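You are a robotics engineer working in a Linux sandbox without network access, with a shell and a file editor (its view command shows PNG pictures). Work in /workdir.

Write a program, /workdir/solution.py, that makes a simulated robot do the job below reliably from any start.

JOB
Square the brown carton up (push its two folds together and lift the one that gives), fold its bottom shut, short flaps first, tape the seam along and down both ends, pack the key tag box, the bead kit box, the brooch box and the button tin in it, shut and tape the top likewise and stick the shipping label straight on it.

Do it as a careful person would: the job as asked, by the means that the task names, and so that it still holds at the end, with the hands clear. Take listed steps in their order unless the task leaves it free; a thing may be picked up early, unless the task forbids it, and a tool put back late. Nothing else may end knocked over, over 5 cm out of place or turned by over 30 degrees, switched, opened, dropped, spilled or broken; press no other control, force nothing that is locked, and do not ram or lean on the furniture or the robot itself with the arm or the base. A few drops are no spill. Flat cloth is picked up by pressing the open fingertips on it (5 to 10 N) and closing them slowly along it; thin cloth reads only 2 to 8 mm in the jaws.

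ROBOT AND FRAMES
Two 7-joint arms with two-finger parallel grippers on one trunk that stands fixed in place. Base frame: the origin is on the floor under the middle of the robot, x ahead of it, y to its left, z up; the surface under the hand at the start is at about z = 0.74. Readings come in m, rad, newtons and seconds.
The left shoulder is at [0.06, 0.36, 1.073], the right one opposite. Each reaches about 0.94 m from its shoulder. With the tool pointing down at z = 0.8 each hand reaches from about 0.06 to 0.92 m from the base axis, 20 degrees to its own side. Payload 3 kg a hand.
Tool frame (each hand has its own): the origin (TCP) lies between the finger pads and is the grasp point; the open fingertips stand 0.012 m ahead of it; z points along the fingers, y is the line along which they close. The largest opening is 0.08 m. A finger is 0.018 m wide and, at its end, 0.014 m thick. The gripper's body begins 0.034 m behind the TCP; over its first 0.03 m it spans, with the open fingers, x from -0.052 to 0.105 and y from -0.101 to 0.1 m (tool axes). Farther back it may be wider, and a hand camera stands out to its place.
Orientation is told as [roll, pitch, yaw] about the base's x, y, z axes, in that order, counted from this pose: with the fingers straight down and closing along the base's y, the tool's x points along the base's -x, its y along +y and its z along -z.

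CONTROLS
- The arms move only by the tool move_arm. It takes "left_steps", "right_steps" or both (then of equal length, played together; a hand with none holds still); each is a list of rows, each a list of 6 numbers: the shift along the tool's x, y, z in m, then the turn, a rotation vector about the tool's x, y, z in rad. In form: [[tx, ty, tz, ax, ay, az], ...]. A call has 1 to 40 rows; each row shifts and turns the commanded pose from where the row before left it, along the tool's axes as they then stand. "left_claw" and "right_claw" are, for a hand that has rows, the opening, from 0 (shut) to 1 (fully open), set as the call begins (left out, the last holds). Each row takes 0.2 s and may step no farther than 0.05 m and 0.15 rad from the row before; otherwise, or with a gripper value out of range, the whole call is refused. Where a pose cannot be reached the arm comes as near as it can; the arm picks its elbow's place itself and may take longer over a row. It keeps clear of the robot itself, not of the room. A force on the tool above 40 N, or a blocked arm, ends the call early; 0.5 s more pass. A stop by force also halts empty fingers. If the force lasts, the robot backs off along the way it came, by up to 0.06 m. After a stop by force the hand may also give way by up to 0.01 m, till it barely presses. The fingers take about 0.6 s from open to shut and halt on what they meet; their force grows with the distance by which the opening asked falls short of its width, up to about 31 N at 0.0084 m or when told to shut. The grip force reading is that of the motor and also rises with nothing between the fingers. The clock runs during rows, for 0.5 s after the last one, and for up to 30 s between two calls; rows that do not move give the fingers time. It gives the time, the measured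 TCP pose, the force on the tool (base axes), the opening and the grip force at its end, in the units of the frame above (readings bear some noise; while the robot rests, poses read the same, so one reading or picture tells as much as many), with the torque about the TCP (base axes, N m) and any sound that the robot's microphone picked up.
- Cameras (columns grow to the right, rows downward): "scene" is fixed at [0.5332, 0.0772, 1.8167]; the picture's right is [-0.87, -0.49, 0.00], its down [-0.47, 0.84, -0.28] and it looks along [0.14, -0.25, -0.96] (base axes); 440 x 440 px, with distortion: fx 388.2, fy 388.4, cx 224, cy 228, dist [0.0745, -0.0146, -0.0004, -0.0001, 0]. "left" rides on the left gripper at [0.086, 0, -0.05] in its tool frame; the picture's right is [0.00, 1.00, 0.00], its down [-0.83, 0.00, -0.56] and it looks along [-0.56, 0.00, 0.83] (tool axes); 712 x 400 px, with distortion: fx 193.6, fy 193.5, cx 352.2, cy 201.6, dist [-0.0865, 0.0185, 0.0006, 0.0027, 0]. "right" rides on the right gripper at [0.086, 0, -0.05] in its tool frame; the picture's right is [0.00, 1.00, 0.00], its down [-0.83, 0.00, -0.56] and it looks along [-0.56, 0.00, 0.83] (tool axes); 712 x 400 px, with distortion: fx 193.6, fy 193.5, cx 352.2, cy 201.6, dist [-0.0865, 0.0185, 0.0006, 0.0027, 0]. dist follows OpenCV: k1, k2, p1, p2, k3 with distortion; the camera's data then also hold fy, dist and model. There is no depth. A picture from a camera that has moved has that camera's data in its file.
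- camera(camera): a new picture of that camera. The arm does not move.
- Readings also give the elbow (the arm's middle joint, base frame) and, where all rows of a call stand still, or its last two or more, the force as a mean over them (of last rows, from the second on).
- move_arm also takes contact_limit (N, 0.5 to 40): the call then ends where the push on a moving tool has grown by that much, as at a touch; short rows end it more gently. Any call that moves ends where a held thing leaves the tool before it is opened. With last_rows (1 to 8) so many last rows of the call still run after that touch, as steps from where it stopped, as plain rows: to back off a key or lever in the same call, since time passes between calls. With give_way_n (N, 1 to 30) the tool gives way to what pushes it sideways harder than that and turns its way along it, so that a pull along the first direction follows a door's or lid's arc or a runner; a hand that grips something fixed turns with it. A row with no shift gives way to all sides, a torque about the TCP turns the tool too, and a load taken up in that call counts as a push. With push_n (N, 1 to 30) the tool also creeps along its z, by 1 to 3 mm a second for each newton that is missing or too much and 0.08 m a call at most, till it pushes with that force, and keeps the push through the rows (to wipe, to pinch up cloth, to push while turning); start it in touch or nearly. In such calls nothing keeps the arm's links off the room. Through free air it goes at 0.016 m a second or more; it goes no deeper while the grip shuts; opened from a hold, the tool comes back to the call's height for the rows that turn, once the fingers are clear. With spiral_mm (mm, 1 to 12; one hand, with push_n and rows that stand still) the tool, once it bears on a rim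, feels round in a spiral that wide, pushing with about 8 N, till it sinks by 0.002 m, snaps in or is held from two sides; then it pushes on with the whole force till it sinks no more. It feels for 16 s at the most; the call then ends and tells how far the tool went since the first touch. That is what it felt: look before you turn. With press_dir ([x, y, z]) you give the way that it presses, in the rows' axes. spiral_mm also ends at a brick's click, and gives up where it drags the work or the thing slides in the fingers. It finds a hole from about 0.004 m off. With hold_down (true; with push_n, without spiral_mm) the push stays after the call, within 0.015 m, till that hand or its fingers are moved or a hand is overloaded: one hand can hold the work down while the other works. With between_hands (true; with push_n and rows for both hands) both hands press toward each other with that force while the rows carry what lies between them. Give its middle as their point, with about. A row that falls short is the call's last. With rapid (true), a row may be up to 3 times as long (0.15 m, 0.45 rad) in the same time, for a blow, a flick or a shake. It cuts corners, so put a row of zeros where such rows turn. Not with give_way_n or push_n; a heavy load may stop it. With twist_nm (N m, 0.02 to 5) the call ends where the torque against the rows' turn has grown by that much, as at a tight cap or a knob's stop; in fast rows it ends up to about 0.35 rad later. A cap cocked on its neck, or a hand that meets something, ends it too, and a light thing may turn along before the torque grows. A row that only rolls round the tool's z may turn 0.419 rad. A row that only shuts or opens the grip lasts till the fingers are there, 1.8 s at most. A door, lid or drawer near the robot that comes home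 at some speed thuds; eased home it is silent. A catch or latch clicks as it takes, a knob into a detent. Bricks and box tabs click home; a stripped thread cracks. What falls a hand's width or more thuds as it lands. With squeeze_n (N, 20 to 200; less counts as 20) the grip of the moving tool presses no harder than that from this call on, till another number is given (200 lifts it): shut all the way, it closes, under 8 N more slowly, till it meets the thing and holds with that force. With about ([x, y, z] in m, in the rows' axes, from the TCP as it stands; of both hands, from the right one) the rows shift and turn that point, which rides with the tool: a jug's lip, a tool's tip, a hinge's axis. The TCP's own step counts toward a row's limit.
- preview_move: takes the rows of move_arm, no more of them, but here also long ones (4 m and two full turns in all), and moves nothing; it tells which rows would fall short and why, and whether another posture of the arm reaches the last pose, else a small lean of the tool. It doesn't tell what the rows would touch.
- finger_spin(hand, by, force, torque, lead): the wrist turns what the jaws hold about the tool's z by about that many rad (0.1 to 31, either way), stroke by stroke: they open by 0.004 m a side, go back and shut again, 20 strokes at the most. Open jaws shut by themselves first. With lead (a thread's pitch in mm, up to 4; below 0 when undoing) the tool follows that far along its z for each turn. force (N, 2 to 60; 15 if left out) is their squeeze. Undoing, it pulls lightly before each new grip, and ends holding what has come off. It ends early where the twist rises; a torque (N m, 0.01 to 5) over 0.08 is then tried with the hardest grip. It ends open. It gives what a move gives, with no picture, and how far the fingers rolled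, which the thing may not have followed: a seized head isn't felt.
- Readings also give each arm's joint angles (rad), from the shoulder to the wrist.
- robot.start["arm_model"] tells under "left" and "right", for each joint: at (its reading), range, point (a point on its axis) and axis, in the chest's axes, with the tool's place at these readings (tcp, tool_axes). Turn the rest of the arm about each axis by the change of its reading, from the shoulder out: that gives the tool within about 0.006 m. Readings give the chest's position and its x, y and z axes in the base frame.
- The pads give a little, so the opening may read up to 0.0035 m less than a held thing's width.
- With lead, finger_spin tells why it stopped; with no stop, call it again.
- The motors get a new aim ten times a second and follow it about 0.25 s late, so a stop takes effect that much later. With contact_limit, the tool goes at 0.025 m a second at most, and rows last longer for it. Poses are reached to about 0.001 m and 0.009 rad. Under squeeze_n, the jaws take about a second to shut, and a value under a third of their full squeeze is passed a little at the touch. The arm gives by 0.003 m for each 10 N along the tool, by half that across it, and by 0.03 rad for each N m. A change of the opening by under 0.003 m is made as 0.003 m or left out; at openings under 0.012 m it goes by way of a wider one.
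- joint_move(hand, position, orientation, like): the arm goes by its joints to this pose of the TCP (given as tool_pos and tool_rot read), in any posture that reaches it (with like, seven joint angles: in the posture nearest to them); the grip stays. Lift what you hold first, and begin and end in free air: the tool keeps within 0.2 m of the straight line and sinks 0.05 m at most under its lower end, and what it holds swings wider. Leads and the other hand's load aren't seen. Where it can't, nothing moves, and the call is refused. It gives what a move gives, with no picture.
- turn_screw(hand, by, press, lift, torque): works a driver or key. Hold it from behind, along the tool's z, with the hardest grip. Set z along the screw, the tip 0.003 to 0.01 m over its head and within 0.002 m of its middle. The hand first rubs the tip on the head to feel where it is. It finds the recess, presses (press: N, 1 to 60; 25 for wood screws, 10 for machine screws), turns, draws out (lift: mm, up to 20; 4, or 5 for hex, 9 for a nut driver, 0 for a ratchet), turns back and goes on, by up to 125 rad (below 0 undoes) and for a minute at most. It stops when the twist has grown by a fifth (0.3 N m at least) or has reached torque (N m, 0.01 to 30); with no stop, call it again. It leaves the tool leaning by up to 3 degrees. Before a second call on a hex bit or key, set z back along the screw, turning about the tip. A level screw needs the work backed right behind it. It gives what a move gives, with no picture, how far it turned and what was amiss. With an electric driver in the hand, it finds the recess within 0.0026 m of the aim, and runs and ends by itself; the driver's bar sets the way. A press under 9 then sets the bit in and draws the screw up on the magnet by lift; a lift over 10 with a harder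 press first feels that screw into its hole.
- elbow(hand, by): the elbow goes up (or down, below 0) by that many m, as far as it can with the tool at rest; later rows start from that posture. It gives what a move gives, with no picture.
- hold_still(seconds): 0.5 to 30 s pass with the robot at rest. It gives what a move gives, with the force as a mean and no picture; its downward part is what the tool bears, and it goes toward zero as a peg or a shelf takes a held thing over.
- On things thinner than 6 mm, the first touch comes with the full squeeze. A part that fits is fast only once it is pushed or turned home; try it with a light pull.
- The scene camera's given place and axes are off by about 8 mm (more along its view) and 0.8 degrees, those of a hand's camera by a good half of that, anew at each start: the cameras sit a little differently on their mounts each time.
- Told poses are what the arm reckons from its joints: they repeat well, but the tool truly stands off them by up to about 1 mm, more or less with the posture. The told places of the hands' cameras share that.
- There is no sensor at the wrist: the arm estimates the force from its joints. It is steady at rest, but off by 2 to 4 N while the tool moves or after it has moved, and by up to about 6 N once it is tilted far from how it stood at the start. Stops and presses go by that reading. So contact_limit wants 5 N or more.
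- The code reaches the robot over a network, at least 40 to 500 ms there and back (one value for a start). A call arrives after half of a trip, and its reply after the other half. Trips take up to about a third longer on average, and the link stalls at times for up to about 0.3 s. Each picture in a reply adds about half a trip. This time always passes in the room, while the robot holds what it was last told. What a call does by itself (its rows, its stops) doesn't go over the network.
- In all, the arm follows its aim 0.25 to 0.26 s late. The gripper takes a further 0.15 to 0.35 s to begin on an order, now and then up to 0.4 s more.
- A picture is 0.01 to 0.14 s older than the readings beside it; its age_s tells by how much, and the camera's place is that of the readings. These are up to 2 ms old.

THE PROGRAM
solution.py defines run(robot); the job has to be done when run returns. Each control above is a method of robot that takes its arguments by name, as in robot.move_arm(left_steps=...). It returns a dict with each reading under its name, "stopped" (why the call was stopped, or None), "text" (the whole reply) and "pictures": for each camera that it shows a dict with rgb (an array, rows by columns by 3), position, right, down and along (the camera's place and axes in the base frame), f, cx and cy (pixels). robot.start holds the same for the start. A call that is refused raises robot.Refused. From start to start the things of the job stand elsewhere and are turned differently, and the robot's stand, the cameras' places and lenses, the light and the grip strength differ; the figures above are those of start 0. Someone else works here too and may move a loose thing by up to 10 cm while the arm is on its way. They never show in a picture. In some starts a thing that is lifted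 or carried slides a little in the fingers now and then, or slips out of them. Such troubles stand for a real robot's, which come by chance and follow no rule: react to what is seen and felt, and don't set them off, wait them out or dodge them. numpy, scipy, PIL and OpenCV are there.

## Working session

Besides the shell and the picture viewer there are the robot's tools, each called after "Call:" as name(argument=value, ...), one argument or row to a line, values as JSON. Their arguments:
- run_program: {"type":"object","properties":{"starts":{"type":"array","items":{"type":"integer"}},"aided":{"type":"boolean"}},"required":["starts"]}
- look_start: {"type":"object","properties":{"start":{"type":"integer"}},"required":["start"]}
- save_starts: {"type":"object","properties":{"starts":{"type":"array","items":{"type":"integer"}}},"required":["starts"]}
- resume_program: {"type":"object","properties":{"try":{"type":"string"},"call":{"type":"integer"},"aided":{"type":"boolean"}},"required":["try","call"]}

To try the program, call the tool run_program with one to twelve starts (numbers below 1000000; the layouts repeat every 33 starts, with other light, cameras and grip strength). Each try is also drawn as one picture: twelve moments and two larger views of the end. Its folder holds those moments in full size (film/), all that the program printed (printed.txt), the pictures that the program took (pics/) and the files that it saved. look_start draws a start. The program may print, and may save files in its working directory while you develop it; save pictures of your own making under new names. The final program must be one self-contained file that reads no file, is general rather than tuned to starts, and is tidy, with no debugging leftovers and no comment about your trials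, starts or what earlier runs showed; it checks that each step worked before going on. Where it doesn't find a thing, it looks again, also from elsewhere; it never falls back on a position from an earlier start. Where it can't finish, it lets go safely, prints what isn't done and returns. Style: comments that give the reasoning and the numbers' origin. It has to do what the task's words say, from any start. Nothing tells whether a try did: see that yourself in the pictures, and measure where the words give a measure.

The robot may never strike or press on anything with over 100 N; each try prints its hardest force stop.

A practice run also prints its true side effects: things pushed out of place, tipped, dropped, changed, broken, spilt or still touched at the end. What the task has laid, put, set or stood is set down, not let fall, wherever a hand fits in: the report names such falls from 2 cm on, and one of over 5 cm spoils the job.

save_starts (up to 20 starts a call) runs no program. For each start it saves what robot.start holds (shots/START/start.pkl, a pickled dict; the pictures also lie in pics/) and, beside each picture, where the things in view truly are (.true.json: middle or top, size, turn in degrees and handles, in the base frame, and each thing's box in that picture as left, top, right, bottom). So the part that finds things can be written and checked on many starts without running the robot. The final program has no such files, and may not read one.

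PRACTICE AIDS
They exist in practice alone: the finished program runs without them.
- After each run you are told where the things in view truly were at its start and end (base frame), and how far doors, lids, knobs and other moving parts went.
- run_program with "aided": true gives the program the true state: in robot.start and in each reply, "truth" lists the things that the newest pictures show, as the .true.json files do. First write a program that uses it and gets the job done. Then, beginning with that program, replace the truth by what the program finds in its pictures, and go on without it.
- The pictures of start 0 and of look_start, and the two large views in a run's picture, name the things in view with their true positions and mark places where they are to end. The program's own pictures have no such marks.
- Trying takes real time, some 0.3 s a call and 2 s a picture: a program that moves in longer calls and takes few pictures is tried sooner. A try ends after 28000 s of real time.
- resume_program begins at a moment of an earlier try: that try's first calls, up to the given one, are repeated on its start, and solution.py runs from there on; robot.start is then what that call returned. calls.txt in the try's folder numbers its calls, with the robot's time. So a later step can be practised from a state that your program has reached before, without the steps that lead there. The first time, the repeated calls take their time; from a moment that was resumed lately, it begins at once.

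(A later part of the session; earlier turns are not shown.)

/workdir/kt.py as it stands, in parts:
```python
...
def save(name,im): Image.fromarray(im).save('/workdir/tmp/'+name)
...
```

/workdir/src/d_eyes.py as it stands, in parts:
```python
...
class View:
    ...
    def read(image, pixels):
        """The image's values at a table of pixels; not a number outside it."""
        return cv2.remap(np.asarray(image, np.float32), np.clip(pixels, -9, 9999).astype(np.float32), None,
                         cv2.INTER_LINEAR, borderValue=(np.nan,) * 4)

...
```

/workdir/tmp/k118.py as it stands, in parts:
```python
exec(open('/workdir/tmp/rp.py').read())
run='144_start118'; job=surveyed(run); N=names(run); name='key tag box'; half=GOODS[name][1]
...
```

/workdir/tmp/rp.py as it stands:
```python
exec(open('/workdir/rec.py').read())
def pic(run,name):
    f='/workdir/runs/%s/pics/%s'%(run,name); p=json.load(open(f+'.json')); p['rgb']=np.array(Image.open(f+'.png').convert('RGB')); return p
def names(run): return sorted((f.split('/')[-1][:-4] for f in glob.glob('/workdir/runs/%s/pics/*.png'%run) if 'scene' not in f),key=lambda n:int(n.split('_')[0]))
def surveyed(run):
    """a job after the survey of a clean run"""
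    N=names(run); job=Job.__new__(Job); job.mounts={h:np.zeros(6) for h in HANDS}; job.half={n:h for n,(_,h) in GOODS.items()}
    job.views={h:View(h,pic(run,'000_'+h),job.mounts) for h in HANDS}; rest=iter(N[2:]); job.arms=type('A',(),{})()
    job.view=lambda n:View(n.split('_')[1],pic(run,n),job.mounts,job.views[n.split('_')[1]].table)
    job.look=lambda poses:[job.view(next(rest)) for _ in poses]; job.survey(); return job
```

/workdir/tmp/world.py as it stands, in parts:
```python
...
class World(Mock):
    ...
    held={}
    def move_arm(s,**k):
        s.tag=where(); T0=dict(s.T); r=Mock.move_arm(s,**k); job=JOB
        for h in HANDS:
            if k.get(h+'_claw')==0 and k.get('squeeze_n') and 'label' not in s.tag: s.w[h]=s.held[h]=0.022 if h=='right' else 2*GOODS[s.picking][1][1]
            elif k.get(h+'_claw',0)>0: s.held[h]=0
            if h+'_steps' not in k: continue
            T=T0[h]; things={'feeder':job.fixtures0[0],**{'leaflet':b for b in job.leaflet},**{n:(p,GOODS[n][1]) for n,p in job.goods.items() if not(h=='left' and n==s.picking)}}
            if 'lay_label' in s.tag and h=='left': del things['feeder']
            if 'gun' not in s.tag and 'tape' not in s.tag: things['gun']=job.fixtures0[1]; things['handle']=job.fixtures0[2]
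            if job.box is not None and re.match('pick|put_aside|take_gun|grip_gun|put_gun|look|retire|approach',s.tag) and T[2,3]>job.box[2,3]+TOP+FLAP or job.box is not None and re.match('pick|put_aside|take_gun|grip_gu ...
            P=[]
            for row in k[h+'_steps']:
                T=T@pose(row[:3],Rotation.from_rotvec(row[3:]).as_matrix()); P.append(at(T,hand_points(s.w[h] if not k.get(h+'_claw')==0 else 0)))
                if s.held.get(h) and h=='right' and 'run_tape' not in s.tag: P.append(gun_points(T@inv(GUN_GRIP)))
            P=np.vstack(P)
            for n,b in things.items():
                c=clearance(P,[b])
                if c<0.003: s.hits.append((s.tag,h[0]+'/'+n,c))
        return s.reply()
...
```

View /workdir/tmp/o.png

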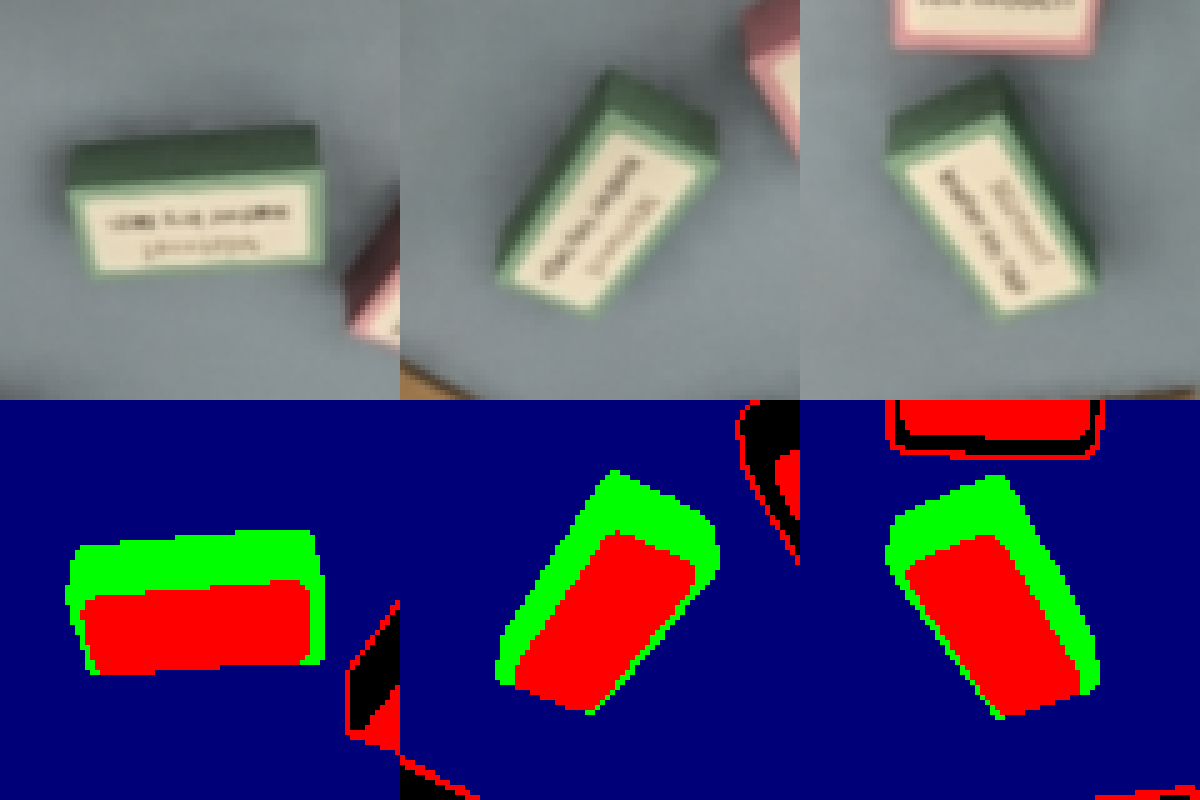

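```bash
cd /workdir; sed -n '/^def peel_path/,/^def view_pose/p' src/c_poses.py; python3 - <<'E'
from PIL import Image,ImageDraw
d='runs/144_start116/pics/'
names=['1154_left','1161_left','1166_left','1189_right','1190_left','1197_left']
o=Image.new('RGB',(3*600,2*440))
for i,n in enumerate(names):
    im=Image.open(d+n+'.png').rotate(180).crop((156,0,556,293)).resize((600,440),Image.LANCZOS); ImageDraw.Draw(im).text((4,4),n,fill=(255,255,0))
    o.paste(im,((i%3)*600,(i//3)*440))
o.save('tmp/o.png')
E
sed -n 1085,1135p runs/144_start116/calls.txt | tr '\n' ';' | sed 's/move_arm/m/g'
```

```text
def peel_path(label, slant):
    """The lower finger goes under the end that the feeder holds out, and lifts it. The fingers shut at the fifth
    pose, where their pads line up with the place at which the label bends, 0.038 m from its end. Then it is drawn
    up. The pitch lets the hand's body clear the table."""
    return [pinch_pose(label, x, z, 42, slant) for x, z in (
        (-0.09, 0.13), (-0.09, 0.05), (-0.06, 0.013), (-0.038, 0.01), (-0.034, 0.015), (-0.02, 0.06), (-0.02, 0.14))]


def lay_path(goal, slant):
    """The label hangs at 50 degrees. Its free end is set down first, and the rest follows on an arc round it.
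    The last two poses take the fingers away."""
    arc = [(LABEL[0] - 0.096 * cosd(angle), 0.096 * sind(angle), 42) for angle in (50, 42, 34, 26)]
    path = [pinch_pose(goal, *stage, slant)
            for stage in arc + [(-0.034, 0.028, 48), (-0.036, 0.019, 55), (-0.07, 0.02, 55), (-0.15, 0.1, 55)]]
    return [raised(path[0], 0.06), raised(path[0], 0.01)] + path


def rub_pose(frame, x, z):
    """The right hand's open fingertips across a label that lies at that frame, leaning away from the left hand."""
    return frame @ placed((x, 0, z), leaning(-20, (1, 0)), (0.009, 0, 0.012))


def grasp_pose(half, spin, offset, depth, lean=0., tilt=0.):
    """The left hand on one of the goods, in its frame: `offset` from its middle toward the camera, with the
    fingertips `depth` under its top."""
    rotation = turn((1, 0, 0), tilt) @ leaning(lean, (-1, 0))
    return level(0, 0, 0, spin) @ pose((-offset, 0, half[2] + FINGERTIP[2] - depth), rotation)


def raking_path(top, lean, camera, way):
    """Fingertips that come down on a thing's top and draw it along by `way`. A hand that leans by 40 degrees
    reaches 0.13 m farther than an upright one."""
    touch = placed(top, leaning(lean, camera), TIP)
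    return [shifted(touch, 0.06 * UP + way / 2), raised(touch, 0.02), raised(touch, 0.005), shifted(touch, way)]


def view_pose(target, azimuth, distance=0.42, lean=20):
1085 2505.1 s camera;1086 2505.4 s camera;1087 2506.6 s m;1088 2512.0 s joint_move;1089 2513.0 s m;1090 2515.9 s m;1091 2517.5 s m;1092 2517.7 s camera;1093 2520.0 s m;1094 2523.5 s m;1095 2525.3 s m;1096 2530.6 s m;1097 2530.8 s camera;1098 2535.5 s m;1099 2539.5 s m;1100 2543.1 s m;1101 2544.8 s m;1102 2548.4 s m;1103 2549.6 s m;1104 2550.9 s m;1105 2552.3 s m;1106 2553.7 s m;1107 2555.0 s m;1108 2556.6 s m;1109 2559.1 s m;1110 2561.5 s m;1111 2563.0 s m;1112 2566.0 s joint_move;1113 2567.6 s m;1114 2576.3 s m;1115 2579.8 s m;1116 2583.4 s m;1117 2584.8 s m;1118 2585.0 s camera;1119 2585.4 s camera;1120 2588.9 s m;1121 2590.6 s m;1122 2591.5 s m;1123 2594.1 s joint_move;1124 2597.4 s m;1125 2599.2 s m;1126 2599.4 s camera;1127 2599.7 s camera;1128 2600.9 s m;1129 2606.4 s joint_move;1130 2607.4 s m;1131 2608.6 s m;1132 2609.5 s m;1133 2609.8 s camera;1134 2610.1 s camera;1135 2612.9 s m;
```

View /workdir/tmp/o.png

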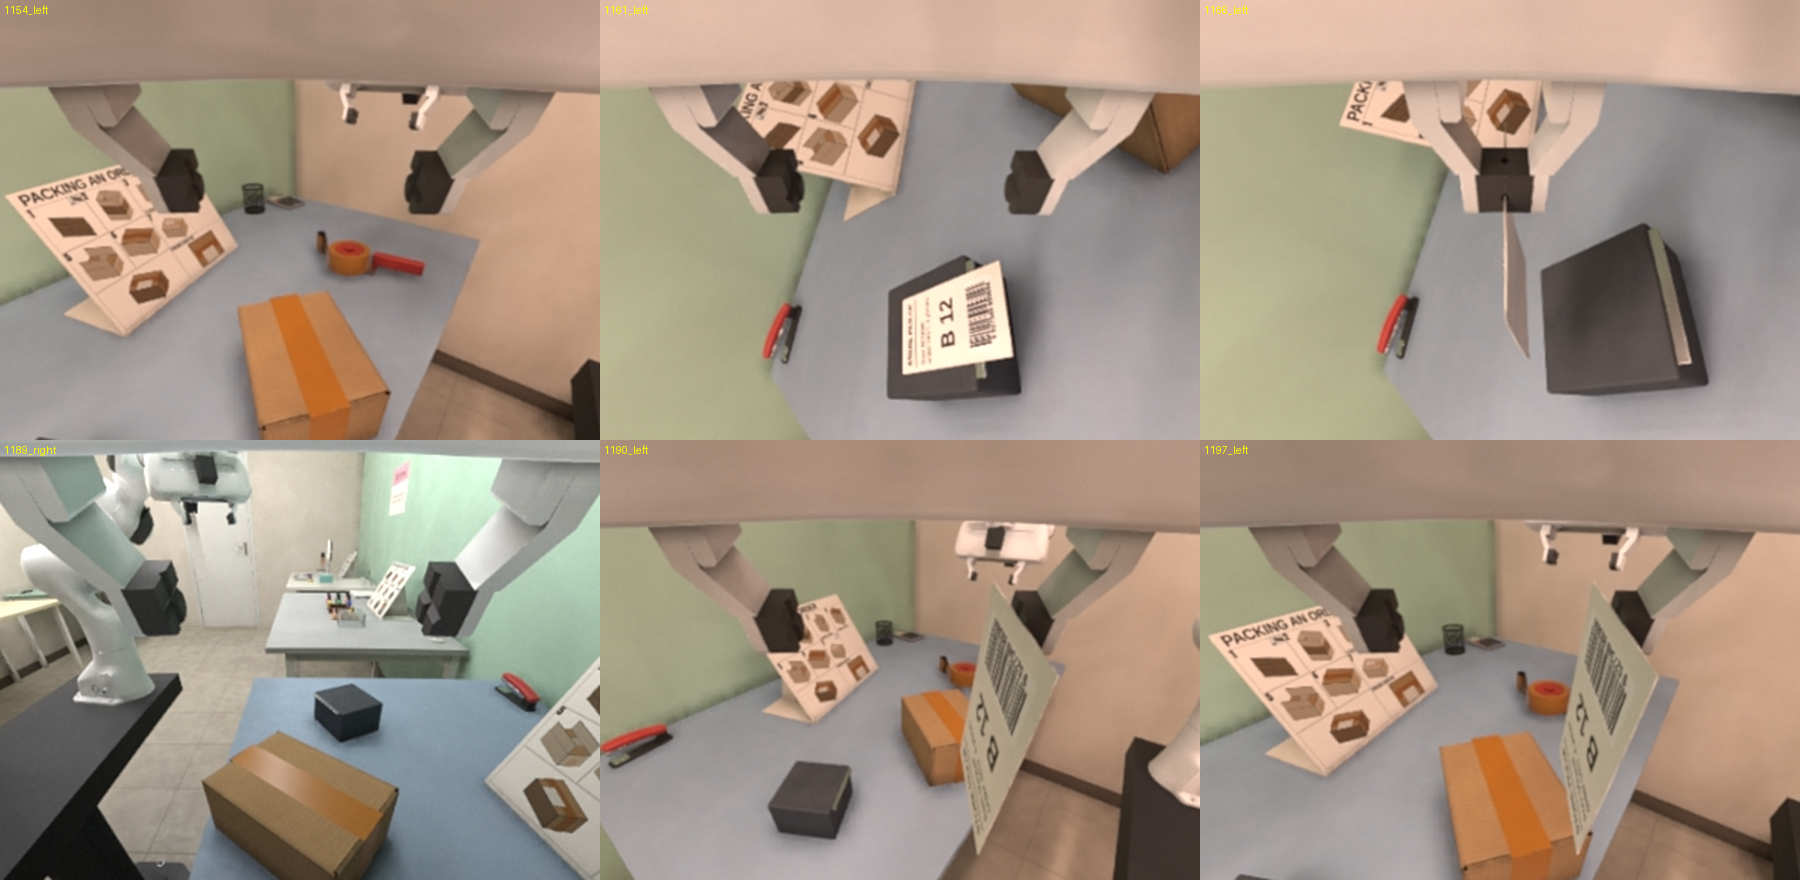

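```bash
cd /workdir; sed -n '/^def pinch_pose/,/^def peel_path/p' src/c_poses.py; diff <(sed -n '/    def lay_label/,/^def run/p' old/src_128/e_job.py) <(sed -n '/    def lay_label/,/^def run/p' src/e_job.py); diff <(sed -n '/^def peel_path/,/^def grasp_pose/p' old/src_128/c_poses.py) <(sed -n '/^def peel_path/,/^def grasp_pose/p' src/c_poses.py); for r in 131_start31 132_start31; do echo == $r; sed 's/ q\[[^]]*\]//g' runs/$r/log.txt | cut -c1-140 | sed -n '/SEE.*label/,$p' | head -40; done
```

```text
def pinch_pose(frame, x, z, pitch, slant):
    """Shut fingertips, one over the other, at x and z of a label's frame (x runs toward the end that isn't held).
    Their pads slope down by `pitch`. Turning them in their own plane, by `slant`, doesn't bend the label."""
    ahead = vec(cosd(pitch), 0, -sind(pitch)) * cosd(slant) + (0, sind(slant), 0)
    return frame @ placed((x, 0, z), axes(ahead, (0, 1, 0)), FINGERTIP)


def peel_path(label, slant):
13c13
<         move({'left': peel[2:4]}, step=0.006)
---
>         move({'left': peel[2:5]}, step=0.006)
16c16
<         move({'left': peel[4:]}, opening={'left': 0}, step=0.006)
---
>         move({'left': peel[5:]}, opening={'left': 0}, step=0.006)
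2,3c2,4
<     """The lower finger goes under the end that the feeder holds out; from the fourth pose on the label is drawn up.
<     The pitch lets the hand's body clear the table."""
---
>     """The lower finger goes under the end that the feeder holds out, and lifts it. The fingers shut at the fifth
>     pose, where their pads line up with the place at which the label bends, 0.038 m from its end. Then it is drawn
>     up. The pitch lets the hand's body clear the table."""
5c6
<         (-0.09, 0.13), (-0.09, 0.05), (-0.06, 0.013), (-0.038, 0.01), (-0.035, 0.02), (-0.02, 0.06), (-0.02, 0.14))]
---
>         (-0.09, 0.13), (-0.09, 0.05), (-0.06, 0.013), (-0.038, 0.01), (-0.034, 0.015), (-0.02, 0.06), (-0.02, 0.14))]
== 131_start31
  SEE#756 label at [0.773 0.03 -27.192] e 0.9 -1.8 0.8 s0.94
#757 t1607  L [0.684 0.073 0.872] F[1.7 -1.5 0.8] w0.0500 
#758 t1610  L [0.731 0.049 0.833] F[-0.5 -1.8 -0.9] w0.0500 
#759 t1612  L [0.732 0.048 0.836] F[4.3 -3.6 5.5] w0.0005 
#760 t1617  L [0.747 0.042 0.962] F[0.4 -1.6 -1.4] w0.0005 
  CHECK#761 on_feeder False 0.36
#762 t1621  L [0.55 -0.16 0.936] F[2.9 -0.7 -0.2] w0.0005 
   pic 763 aim [0.549 -0.159 0.9374] ([0.576, -0.175, 0.897], -129.0, 52)
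#764 t1622  L [0.55 -0.159 0.926] F[2 -1 0.6] w0.0005 
   pic 765 aim [0.549 -0.159 0.9274] ([0.577, -0.175, 0.887], -129.0, 51)
#766 t1624  L [0.543 -0.153 0.917] F[2 -1.2 1.6] w0.0005 
   pic 767 aim [0.5415 -0.153 0.9181] ([0.574, -0.172, 0.883], -129.0, 44)
#768 t1625  L [0.536 -0.147 0.906] F[2 -1.7 1.1] w0.0005 
   pic 769 aim [0.5351 -0.1478 0.9075] ([0.57, -0.169, 0.878], -129.0, 36)
#770 t1626  L [0.53 -0.144 0.894] F[3 -1 0.8] w0.0005 
   pic 771 aim [0.5299 -0.1436 0.8959] ([0.567, -0.167, 0.872], -129.0, 28)
#772 t1628  L [0.528 -0.141 0.882] F[2.6 -1.5 -0.3] w0.0005 
   pic 773 aim [0.5269 -0.1411 0.8827] ([0.565, -0.165, 0.865], -129.0, 17)
#774 t1629  L [0.527 -0.141 0.873] F[1.6 0.9 0.9] w0.0005 
   pic 775 aim [0.5262 -0.1406 0.8746] ([0.564, -0.165, 0.861], -129.0, 3)
#776 t1632  R [0.65 -0.265 1.1] F[0.6 -0.2 -0.2] w0.0800 
#777 t1634  R [0.682 -0.264 0.92] F[-0.7 -1.7 -0.9] w0.0400 
#778 t1638  R [0.589 -0.188 0.865] F[1.1 -3.4 0.7] w0.0400 
#779 t1638  R [0.589 -0.189 0.865] F[1.7 -3.4 0.7] w0.0400 
#780 t1640  R [0.589 -0.189 0.862] F[0.3 -2.5 -1.3] w0.0400 
#781 t1641  R [0.589 -0.188 0.86] F[-0.3 -2.9 1.4] w0.0400 
#782 t1642  R [0.59 -0.188 0.86] F[-2.3 -3.3 9.2] w0.0400 
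#783 t1643  R [0.59 -0.188 0.86] F[-1.6 -3.5 7.2] w0.0400 
#784 t1645  L [0.527 -0.14 0.873] F[1.1 -1.3 -0.4] w0.0125 
   pic 785 aim [0.5262 -0.1406 0.8746] ([0.562, -0.163, 0.859], -129.0, 1)
#786 t1648  L [0.501 -0.119 0.874] F[2 -3 0] w0.0125 
   pic 787 aim [0.4998 -0.1192 0.8756] ([0.558, -0.159, 0.845], -129.0, 1)
#788 t1650  L [0.438 -0.068 0.954] F[2.2 -2.1 -0.6] w0.0125 
   pic 789 aim [0.4377 -0.0688 0.9556] ([0.558, -0.159, 0.845], -129.0, 0)
#790 t1652  L [0.438 -0.068 1.099] F[1.8 -2.4 -1.1] w0.0125 
   pic 791 aim [0.4377 -0.0688 1.1] ([0.558, -0.159, 0.845], -129.0, 0)
#792 t1658 joint_move L [0.395 0.289 1.16] F[1.3 -2.6 -0.3] w0.0125 
#793 t1659  L [0.395 0.29 1.161] F[0.5 -3.3 -0.6] w0.0800 
   pic 794 aim [0.395 0.29 1.16] ([0.558, -0.159, 0.845], -129.0, 0)
#795 t1668  R [0.534 -0.144 0.86] F[-2 -5.3 6.9] w0.0403 
== 132_start31
  SEE#756 label at [0.773 0.03 -27.209] e 0.8 -1.9 0.8 s0.94
#757 t1607  L [0.684 0.073 0.873] F[1.7 -1.2 1.1] w0.0500 
#758 t1611  L [0.734 0.047 0.837] F[-2 0.8 -2] w0.0505 
#759 t1612  L [0.735 0.047 0.838] F[2 -3.5 -0.6] w0.0005 
#760 t1617  L [0.747 0.041 0.962] F[0.7 -1.7 -1.4] w0.0005 
  CHECK#761 on_feeder False 0.34
#762 t1621  L [0.55 -0.16 0.937] F[1.9 0.1 0.4] w0.0005 
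   pic 763 aim [0.5487 -0.1591 0.9374] ([0.576, -0.175, 0.898], -129.0, 52)
#764 t1622  L [0.55 -0.16 0.926] F[1.5 -1.2 0.6] w0.0005 
   pic 765 aim [0.5487 -0.1591 0.9274] ([0.577, -0.175, 0.888], -129.0, 52)
#766 t1624  L [0.542 -0.154 0.917] F[2.4 -1.4 1.3] w0.0005 
   pic 767 aim [0.5412 -0.1531 0.9181] ([0.573, -0.172, 0.883], -129.0, 44)
#768 t1625  L [0.536 -0.149 0.906] F[3.3 -1.7 0.8] w0.0005 
   pic 769 aim [0.5348 -0.1479 0.9075] ([0.569, -0.17, 0.878], -129.0, 36)
#770 t1626  L [0.531 -0.144 0.895] F[3.3 -1.3 1.3] w0.0005 
   pic 771 aim [0.5296 -0.1437 0.8959] ([0.567, -0.167, 0.872], -129.0, 28)
#772 t1628  L [0.527 -0.142 0.881] F[2.9 -2.5 -0.2] w0.0005 
   pic 773 aim [0.5266 -0.1412 0.8827] ([0.564, -0.165, 0.866], -129.0, 18)
#774 t1629  L [0.527 -0.141 0.873] F[1.2 -0.3 0.7] w0.0005 
   pic 775 aim [0.5259 -0.1407 0.8746] ([0.563, -0.165, 0.862], -129.0, 4)
#776 t1632  R [0.65 -0.265 1.1] F[0.8 -0.2 0.2] w0.0800 
#777 t1634  R [0.681 -0.262 0.921] F[-0.1 -0.9 -0.2] w0.0400 
#778 t1638  R [0.589 -0.188 0.866] F[3 -4.7 2] w0.0400 
#779 t1638  R [0.589 -0.188 0.866] F[3.2 -4.6 1.7] w0.0400 
#780 t1640  R [0.589 -0.188 0.863] F[2.1 -3 -0.1] w0.0400 
#781 t1641  R [0.589 -0.188 0.86] F[-0.3 -1.8 1.7] w0.0400 
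#782 t1642  R [0.589 -0.188 0.86] F[-2.7 -2.9 9.5] w0.0400 
#783 t1643  L [0.527 -0.141 0.874] F[-0.4 -0.8 0] w0.0125 
   pic 784 aim [0.5259 -0.1407 0.8746] ([0.562, -0.163, 0.86], -129.0, 2)
#785 t1646  L [0.501 -0.12 0.875] F[1.3 -3 0.9] w0.0125 
   pic 786 aim [0.4995 -0.1193 0.8756] ([0.557, -0.16, 0.845], -129.0, 2)
#787 t1648  L [0.438 -0.069 0.954] F[1.4 -2.1 -1.8] w0.0125 
   pic 788 aim [0.4373 -0.0689 0.9556] ([0.557, -0.16, 0.845], -129.0, 2)
#789 t1650  L [0.438 -0.07 1.099] F[1.2 -1.3 -0.8] w0.0125 
   pic 790 aim [0.4373 -0.0689 1.1] ([0.557, -0.16, 0.845], -129.0, 2)
#791 t1656 joint_move L [0.395 0.29 1.16] F[0.9 -2.3 -1.7] w0.0125 
#792 t1657  L [0.395 0.29 1.161] F[1.5 -2.8 -1.8] w0.0800 
   pic 793 aim [0.395 0.29 1.16] ([0.557, -0.16, 0.845], -129.0, 2)
#794 t1666  R [0.534 -0.143 0.86] F[-2.8 -3.2 11.5] w0.0400 
#795 t1670  R [0.52 -0.133 0.872] F[-0.1 -1.3 -1.4] w0.0400 
```

```bash
cd /workdir; cat > tmp/l116.py <<'E'
exec(open('/workdir/tmp/rp.py').read())
from PIL import ImageDraw
runs=['144_start116','144_start114','144_start115','144_start117','140_start109','140_start110','140_start111','140_start112','140_start113']
o=Image.new('RGB',(5*380,2*500))
for i,run in enumerate(runs):
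    N=names(run); hs=[n.split('_')[1][0] for n in N]; k=max(j for j in range(len(N)-3) if ''.join(hs[j:j+4])=='llrl')
    if '116' in run: k=N.index('1161_left')
    a,b=pic(run,N[k]),pic(run,N[k+1])
    im=Image.fromarray(b['rgb']).rotate(180).crop((304,90,418,240)).resize((380,500),Image.LANCZOS)
    ImageDraw.Draw(im).text((4,4),run+' '+N[k+1]+' right %s'%np.round(b['right'],2),fill=(255,255,0)); o.paste(im,((i%5)*380,(i//5)*500))
im=Image.fromarray(pic('144_start116','1190_left')['rgb']).rotate(180).crop((350,70,510,280)).resize((380,500),Image.LANCZOS); o.paste(im,(4*380,500))
o.save('/workdir/tmp/o.png')
E
python3 tmp/l116.py
```

```text
(no output)
```

View /workdir/tmp/o.png

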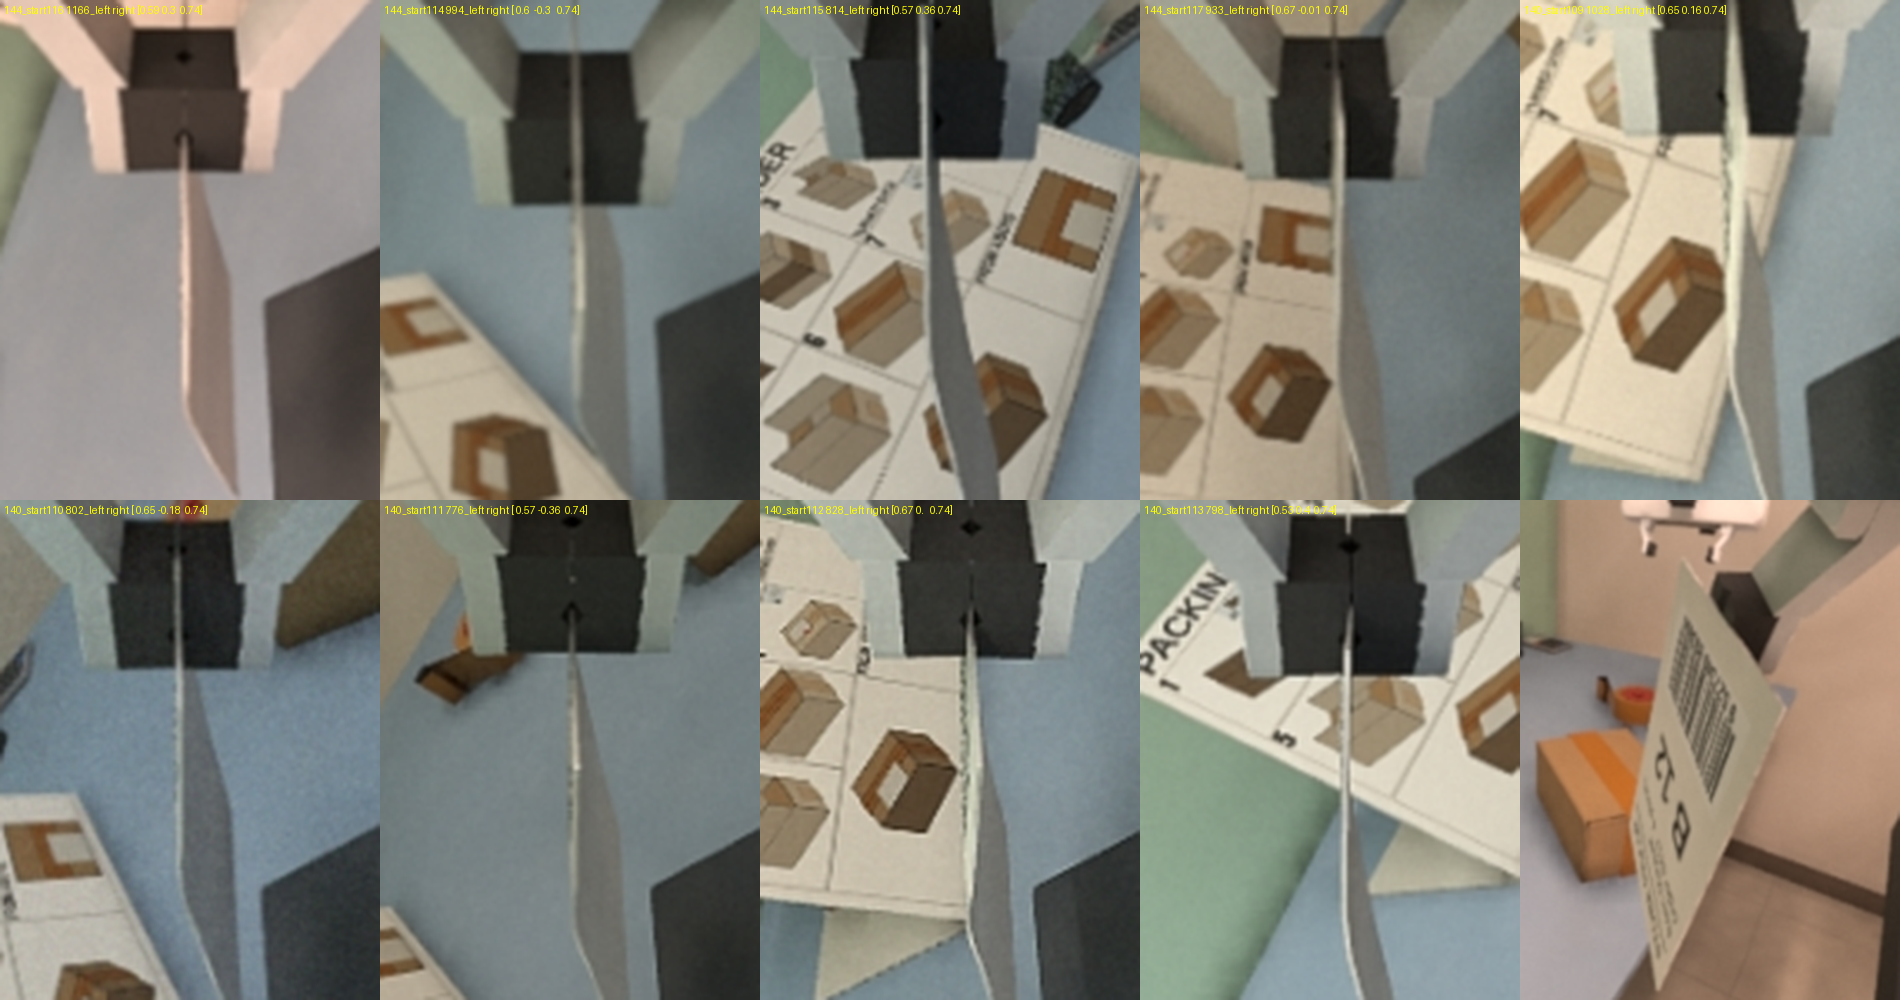

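```bash
cd /workdir; ls; wc -l src/*.py; cat tmp/k118.py
```

```text
col.py
dev
ed.py
ends.py
kk.py
kt.py
last.sh
lay.py
lg.sh
lg2.sh
lq.sh
mk.sh
old
pics
plans.py
rec.py
runs
shots
solution.py
src
start0
tab.py
tmp
v.py
   139 src/a_geom.py
   270 src/b_arm.py
   283 src/c_poses.py
   449 src/d_eyes.py
   956 src/e_job.py
  2097 total
exec(open('/workdir/tmp/rp.py').read())
run='144_start118'; job=surveyed(run); N=names(run); name='key tag box'; half=GOODS[name][1]
true=level(0.618,0.003,0.754,-64)
_bf=best_fit; LAST=[None]
def best_fit(*a):
    r=_bf(*a); LAST[0]=r; return r
def frame(n): return pose(n[:3],Rotation.from_rotvec(n[3:],degrees=True).as_matrix())
for trip in (('070','075','080'),('095','100','103'),('107','110','115'),('119','123','127')):
    V=[job.view(n+'_left') for n in trip]; F=find_fallen_good(V,job.table,name); r=LAST[0]
    ev=good_evidence(V,name)
    t=fit(V,ev,lambda n:good_shape(name,half,frame(n)),np.r_[true[:3,3],0,0,-64],(0.02,0.02,0.02,15,15,15),(4,3,2))
    G=find_good(V,job.table,name,half)
    print(trip,F is not None,np.round(r[0],3),'%.2f'%r[1],'| from truth',np.round(t[0],3),'%.2f'%t[1],'| flat',G is not None,'%.2f'%LAST[0][1])
V=[job.view(n+'_left') for n in ('095','100','103')]; ev=good_evidence(V,name); o=np.zeros((800,1200,3),np.uint8)
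for i,(v,e,n) in enumerate(zip(V,ev,('095','100','103'))):
    c=v.pixels(true[:3,3]).astype(int); sl=np.s_[c[1]-40:c[1]+40,c[0]-40:c[0]+40]
    o[:400,400*i:400*i+400]=cv2.resize(pic(run,n+'_left')['rgb'][sl],(400,400),interpolation=cv2.INTER_NEAREST)
    cl=np.dstack([v.shows('white')*255,v.shows('green')*255,v.shows('table')*120]).astype(np.uint8)
    o[400:,400*i:400*i+400]=cv2.resize(cl[sl],(400,400),interpolation=cv2.INTER_NEAREST)
    print(n,'table',np.round(v.table,2),'side tint',[np.round(v.read(v.tint,v.pixels(at(true,[[p]])))[0,0],2) for p in ((0,-0.0225,0),(0,0.0225,0),(-0.045,0,0),(0,0,0.014),(0,0.06,-0.014),(0,-0.06,-0.014))])
Image.fromarray(o).save('/workdir/tmp/o.png')
```

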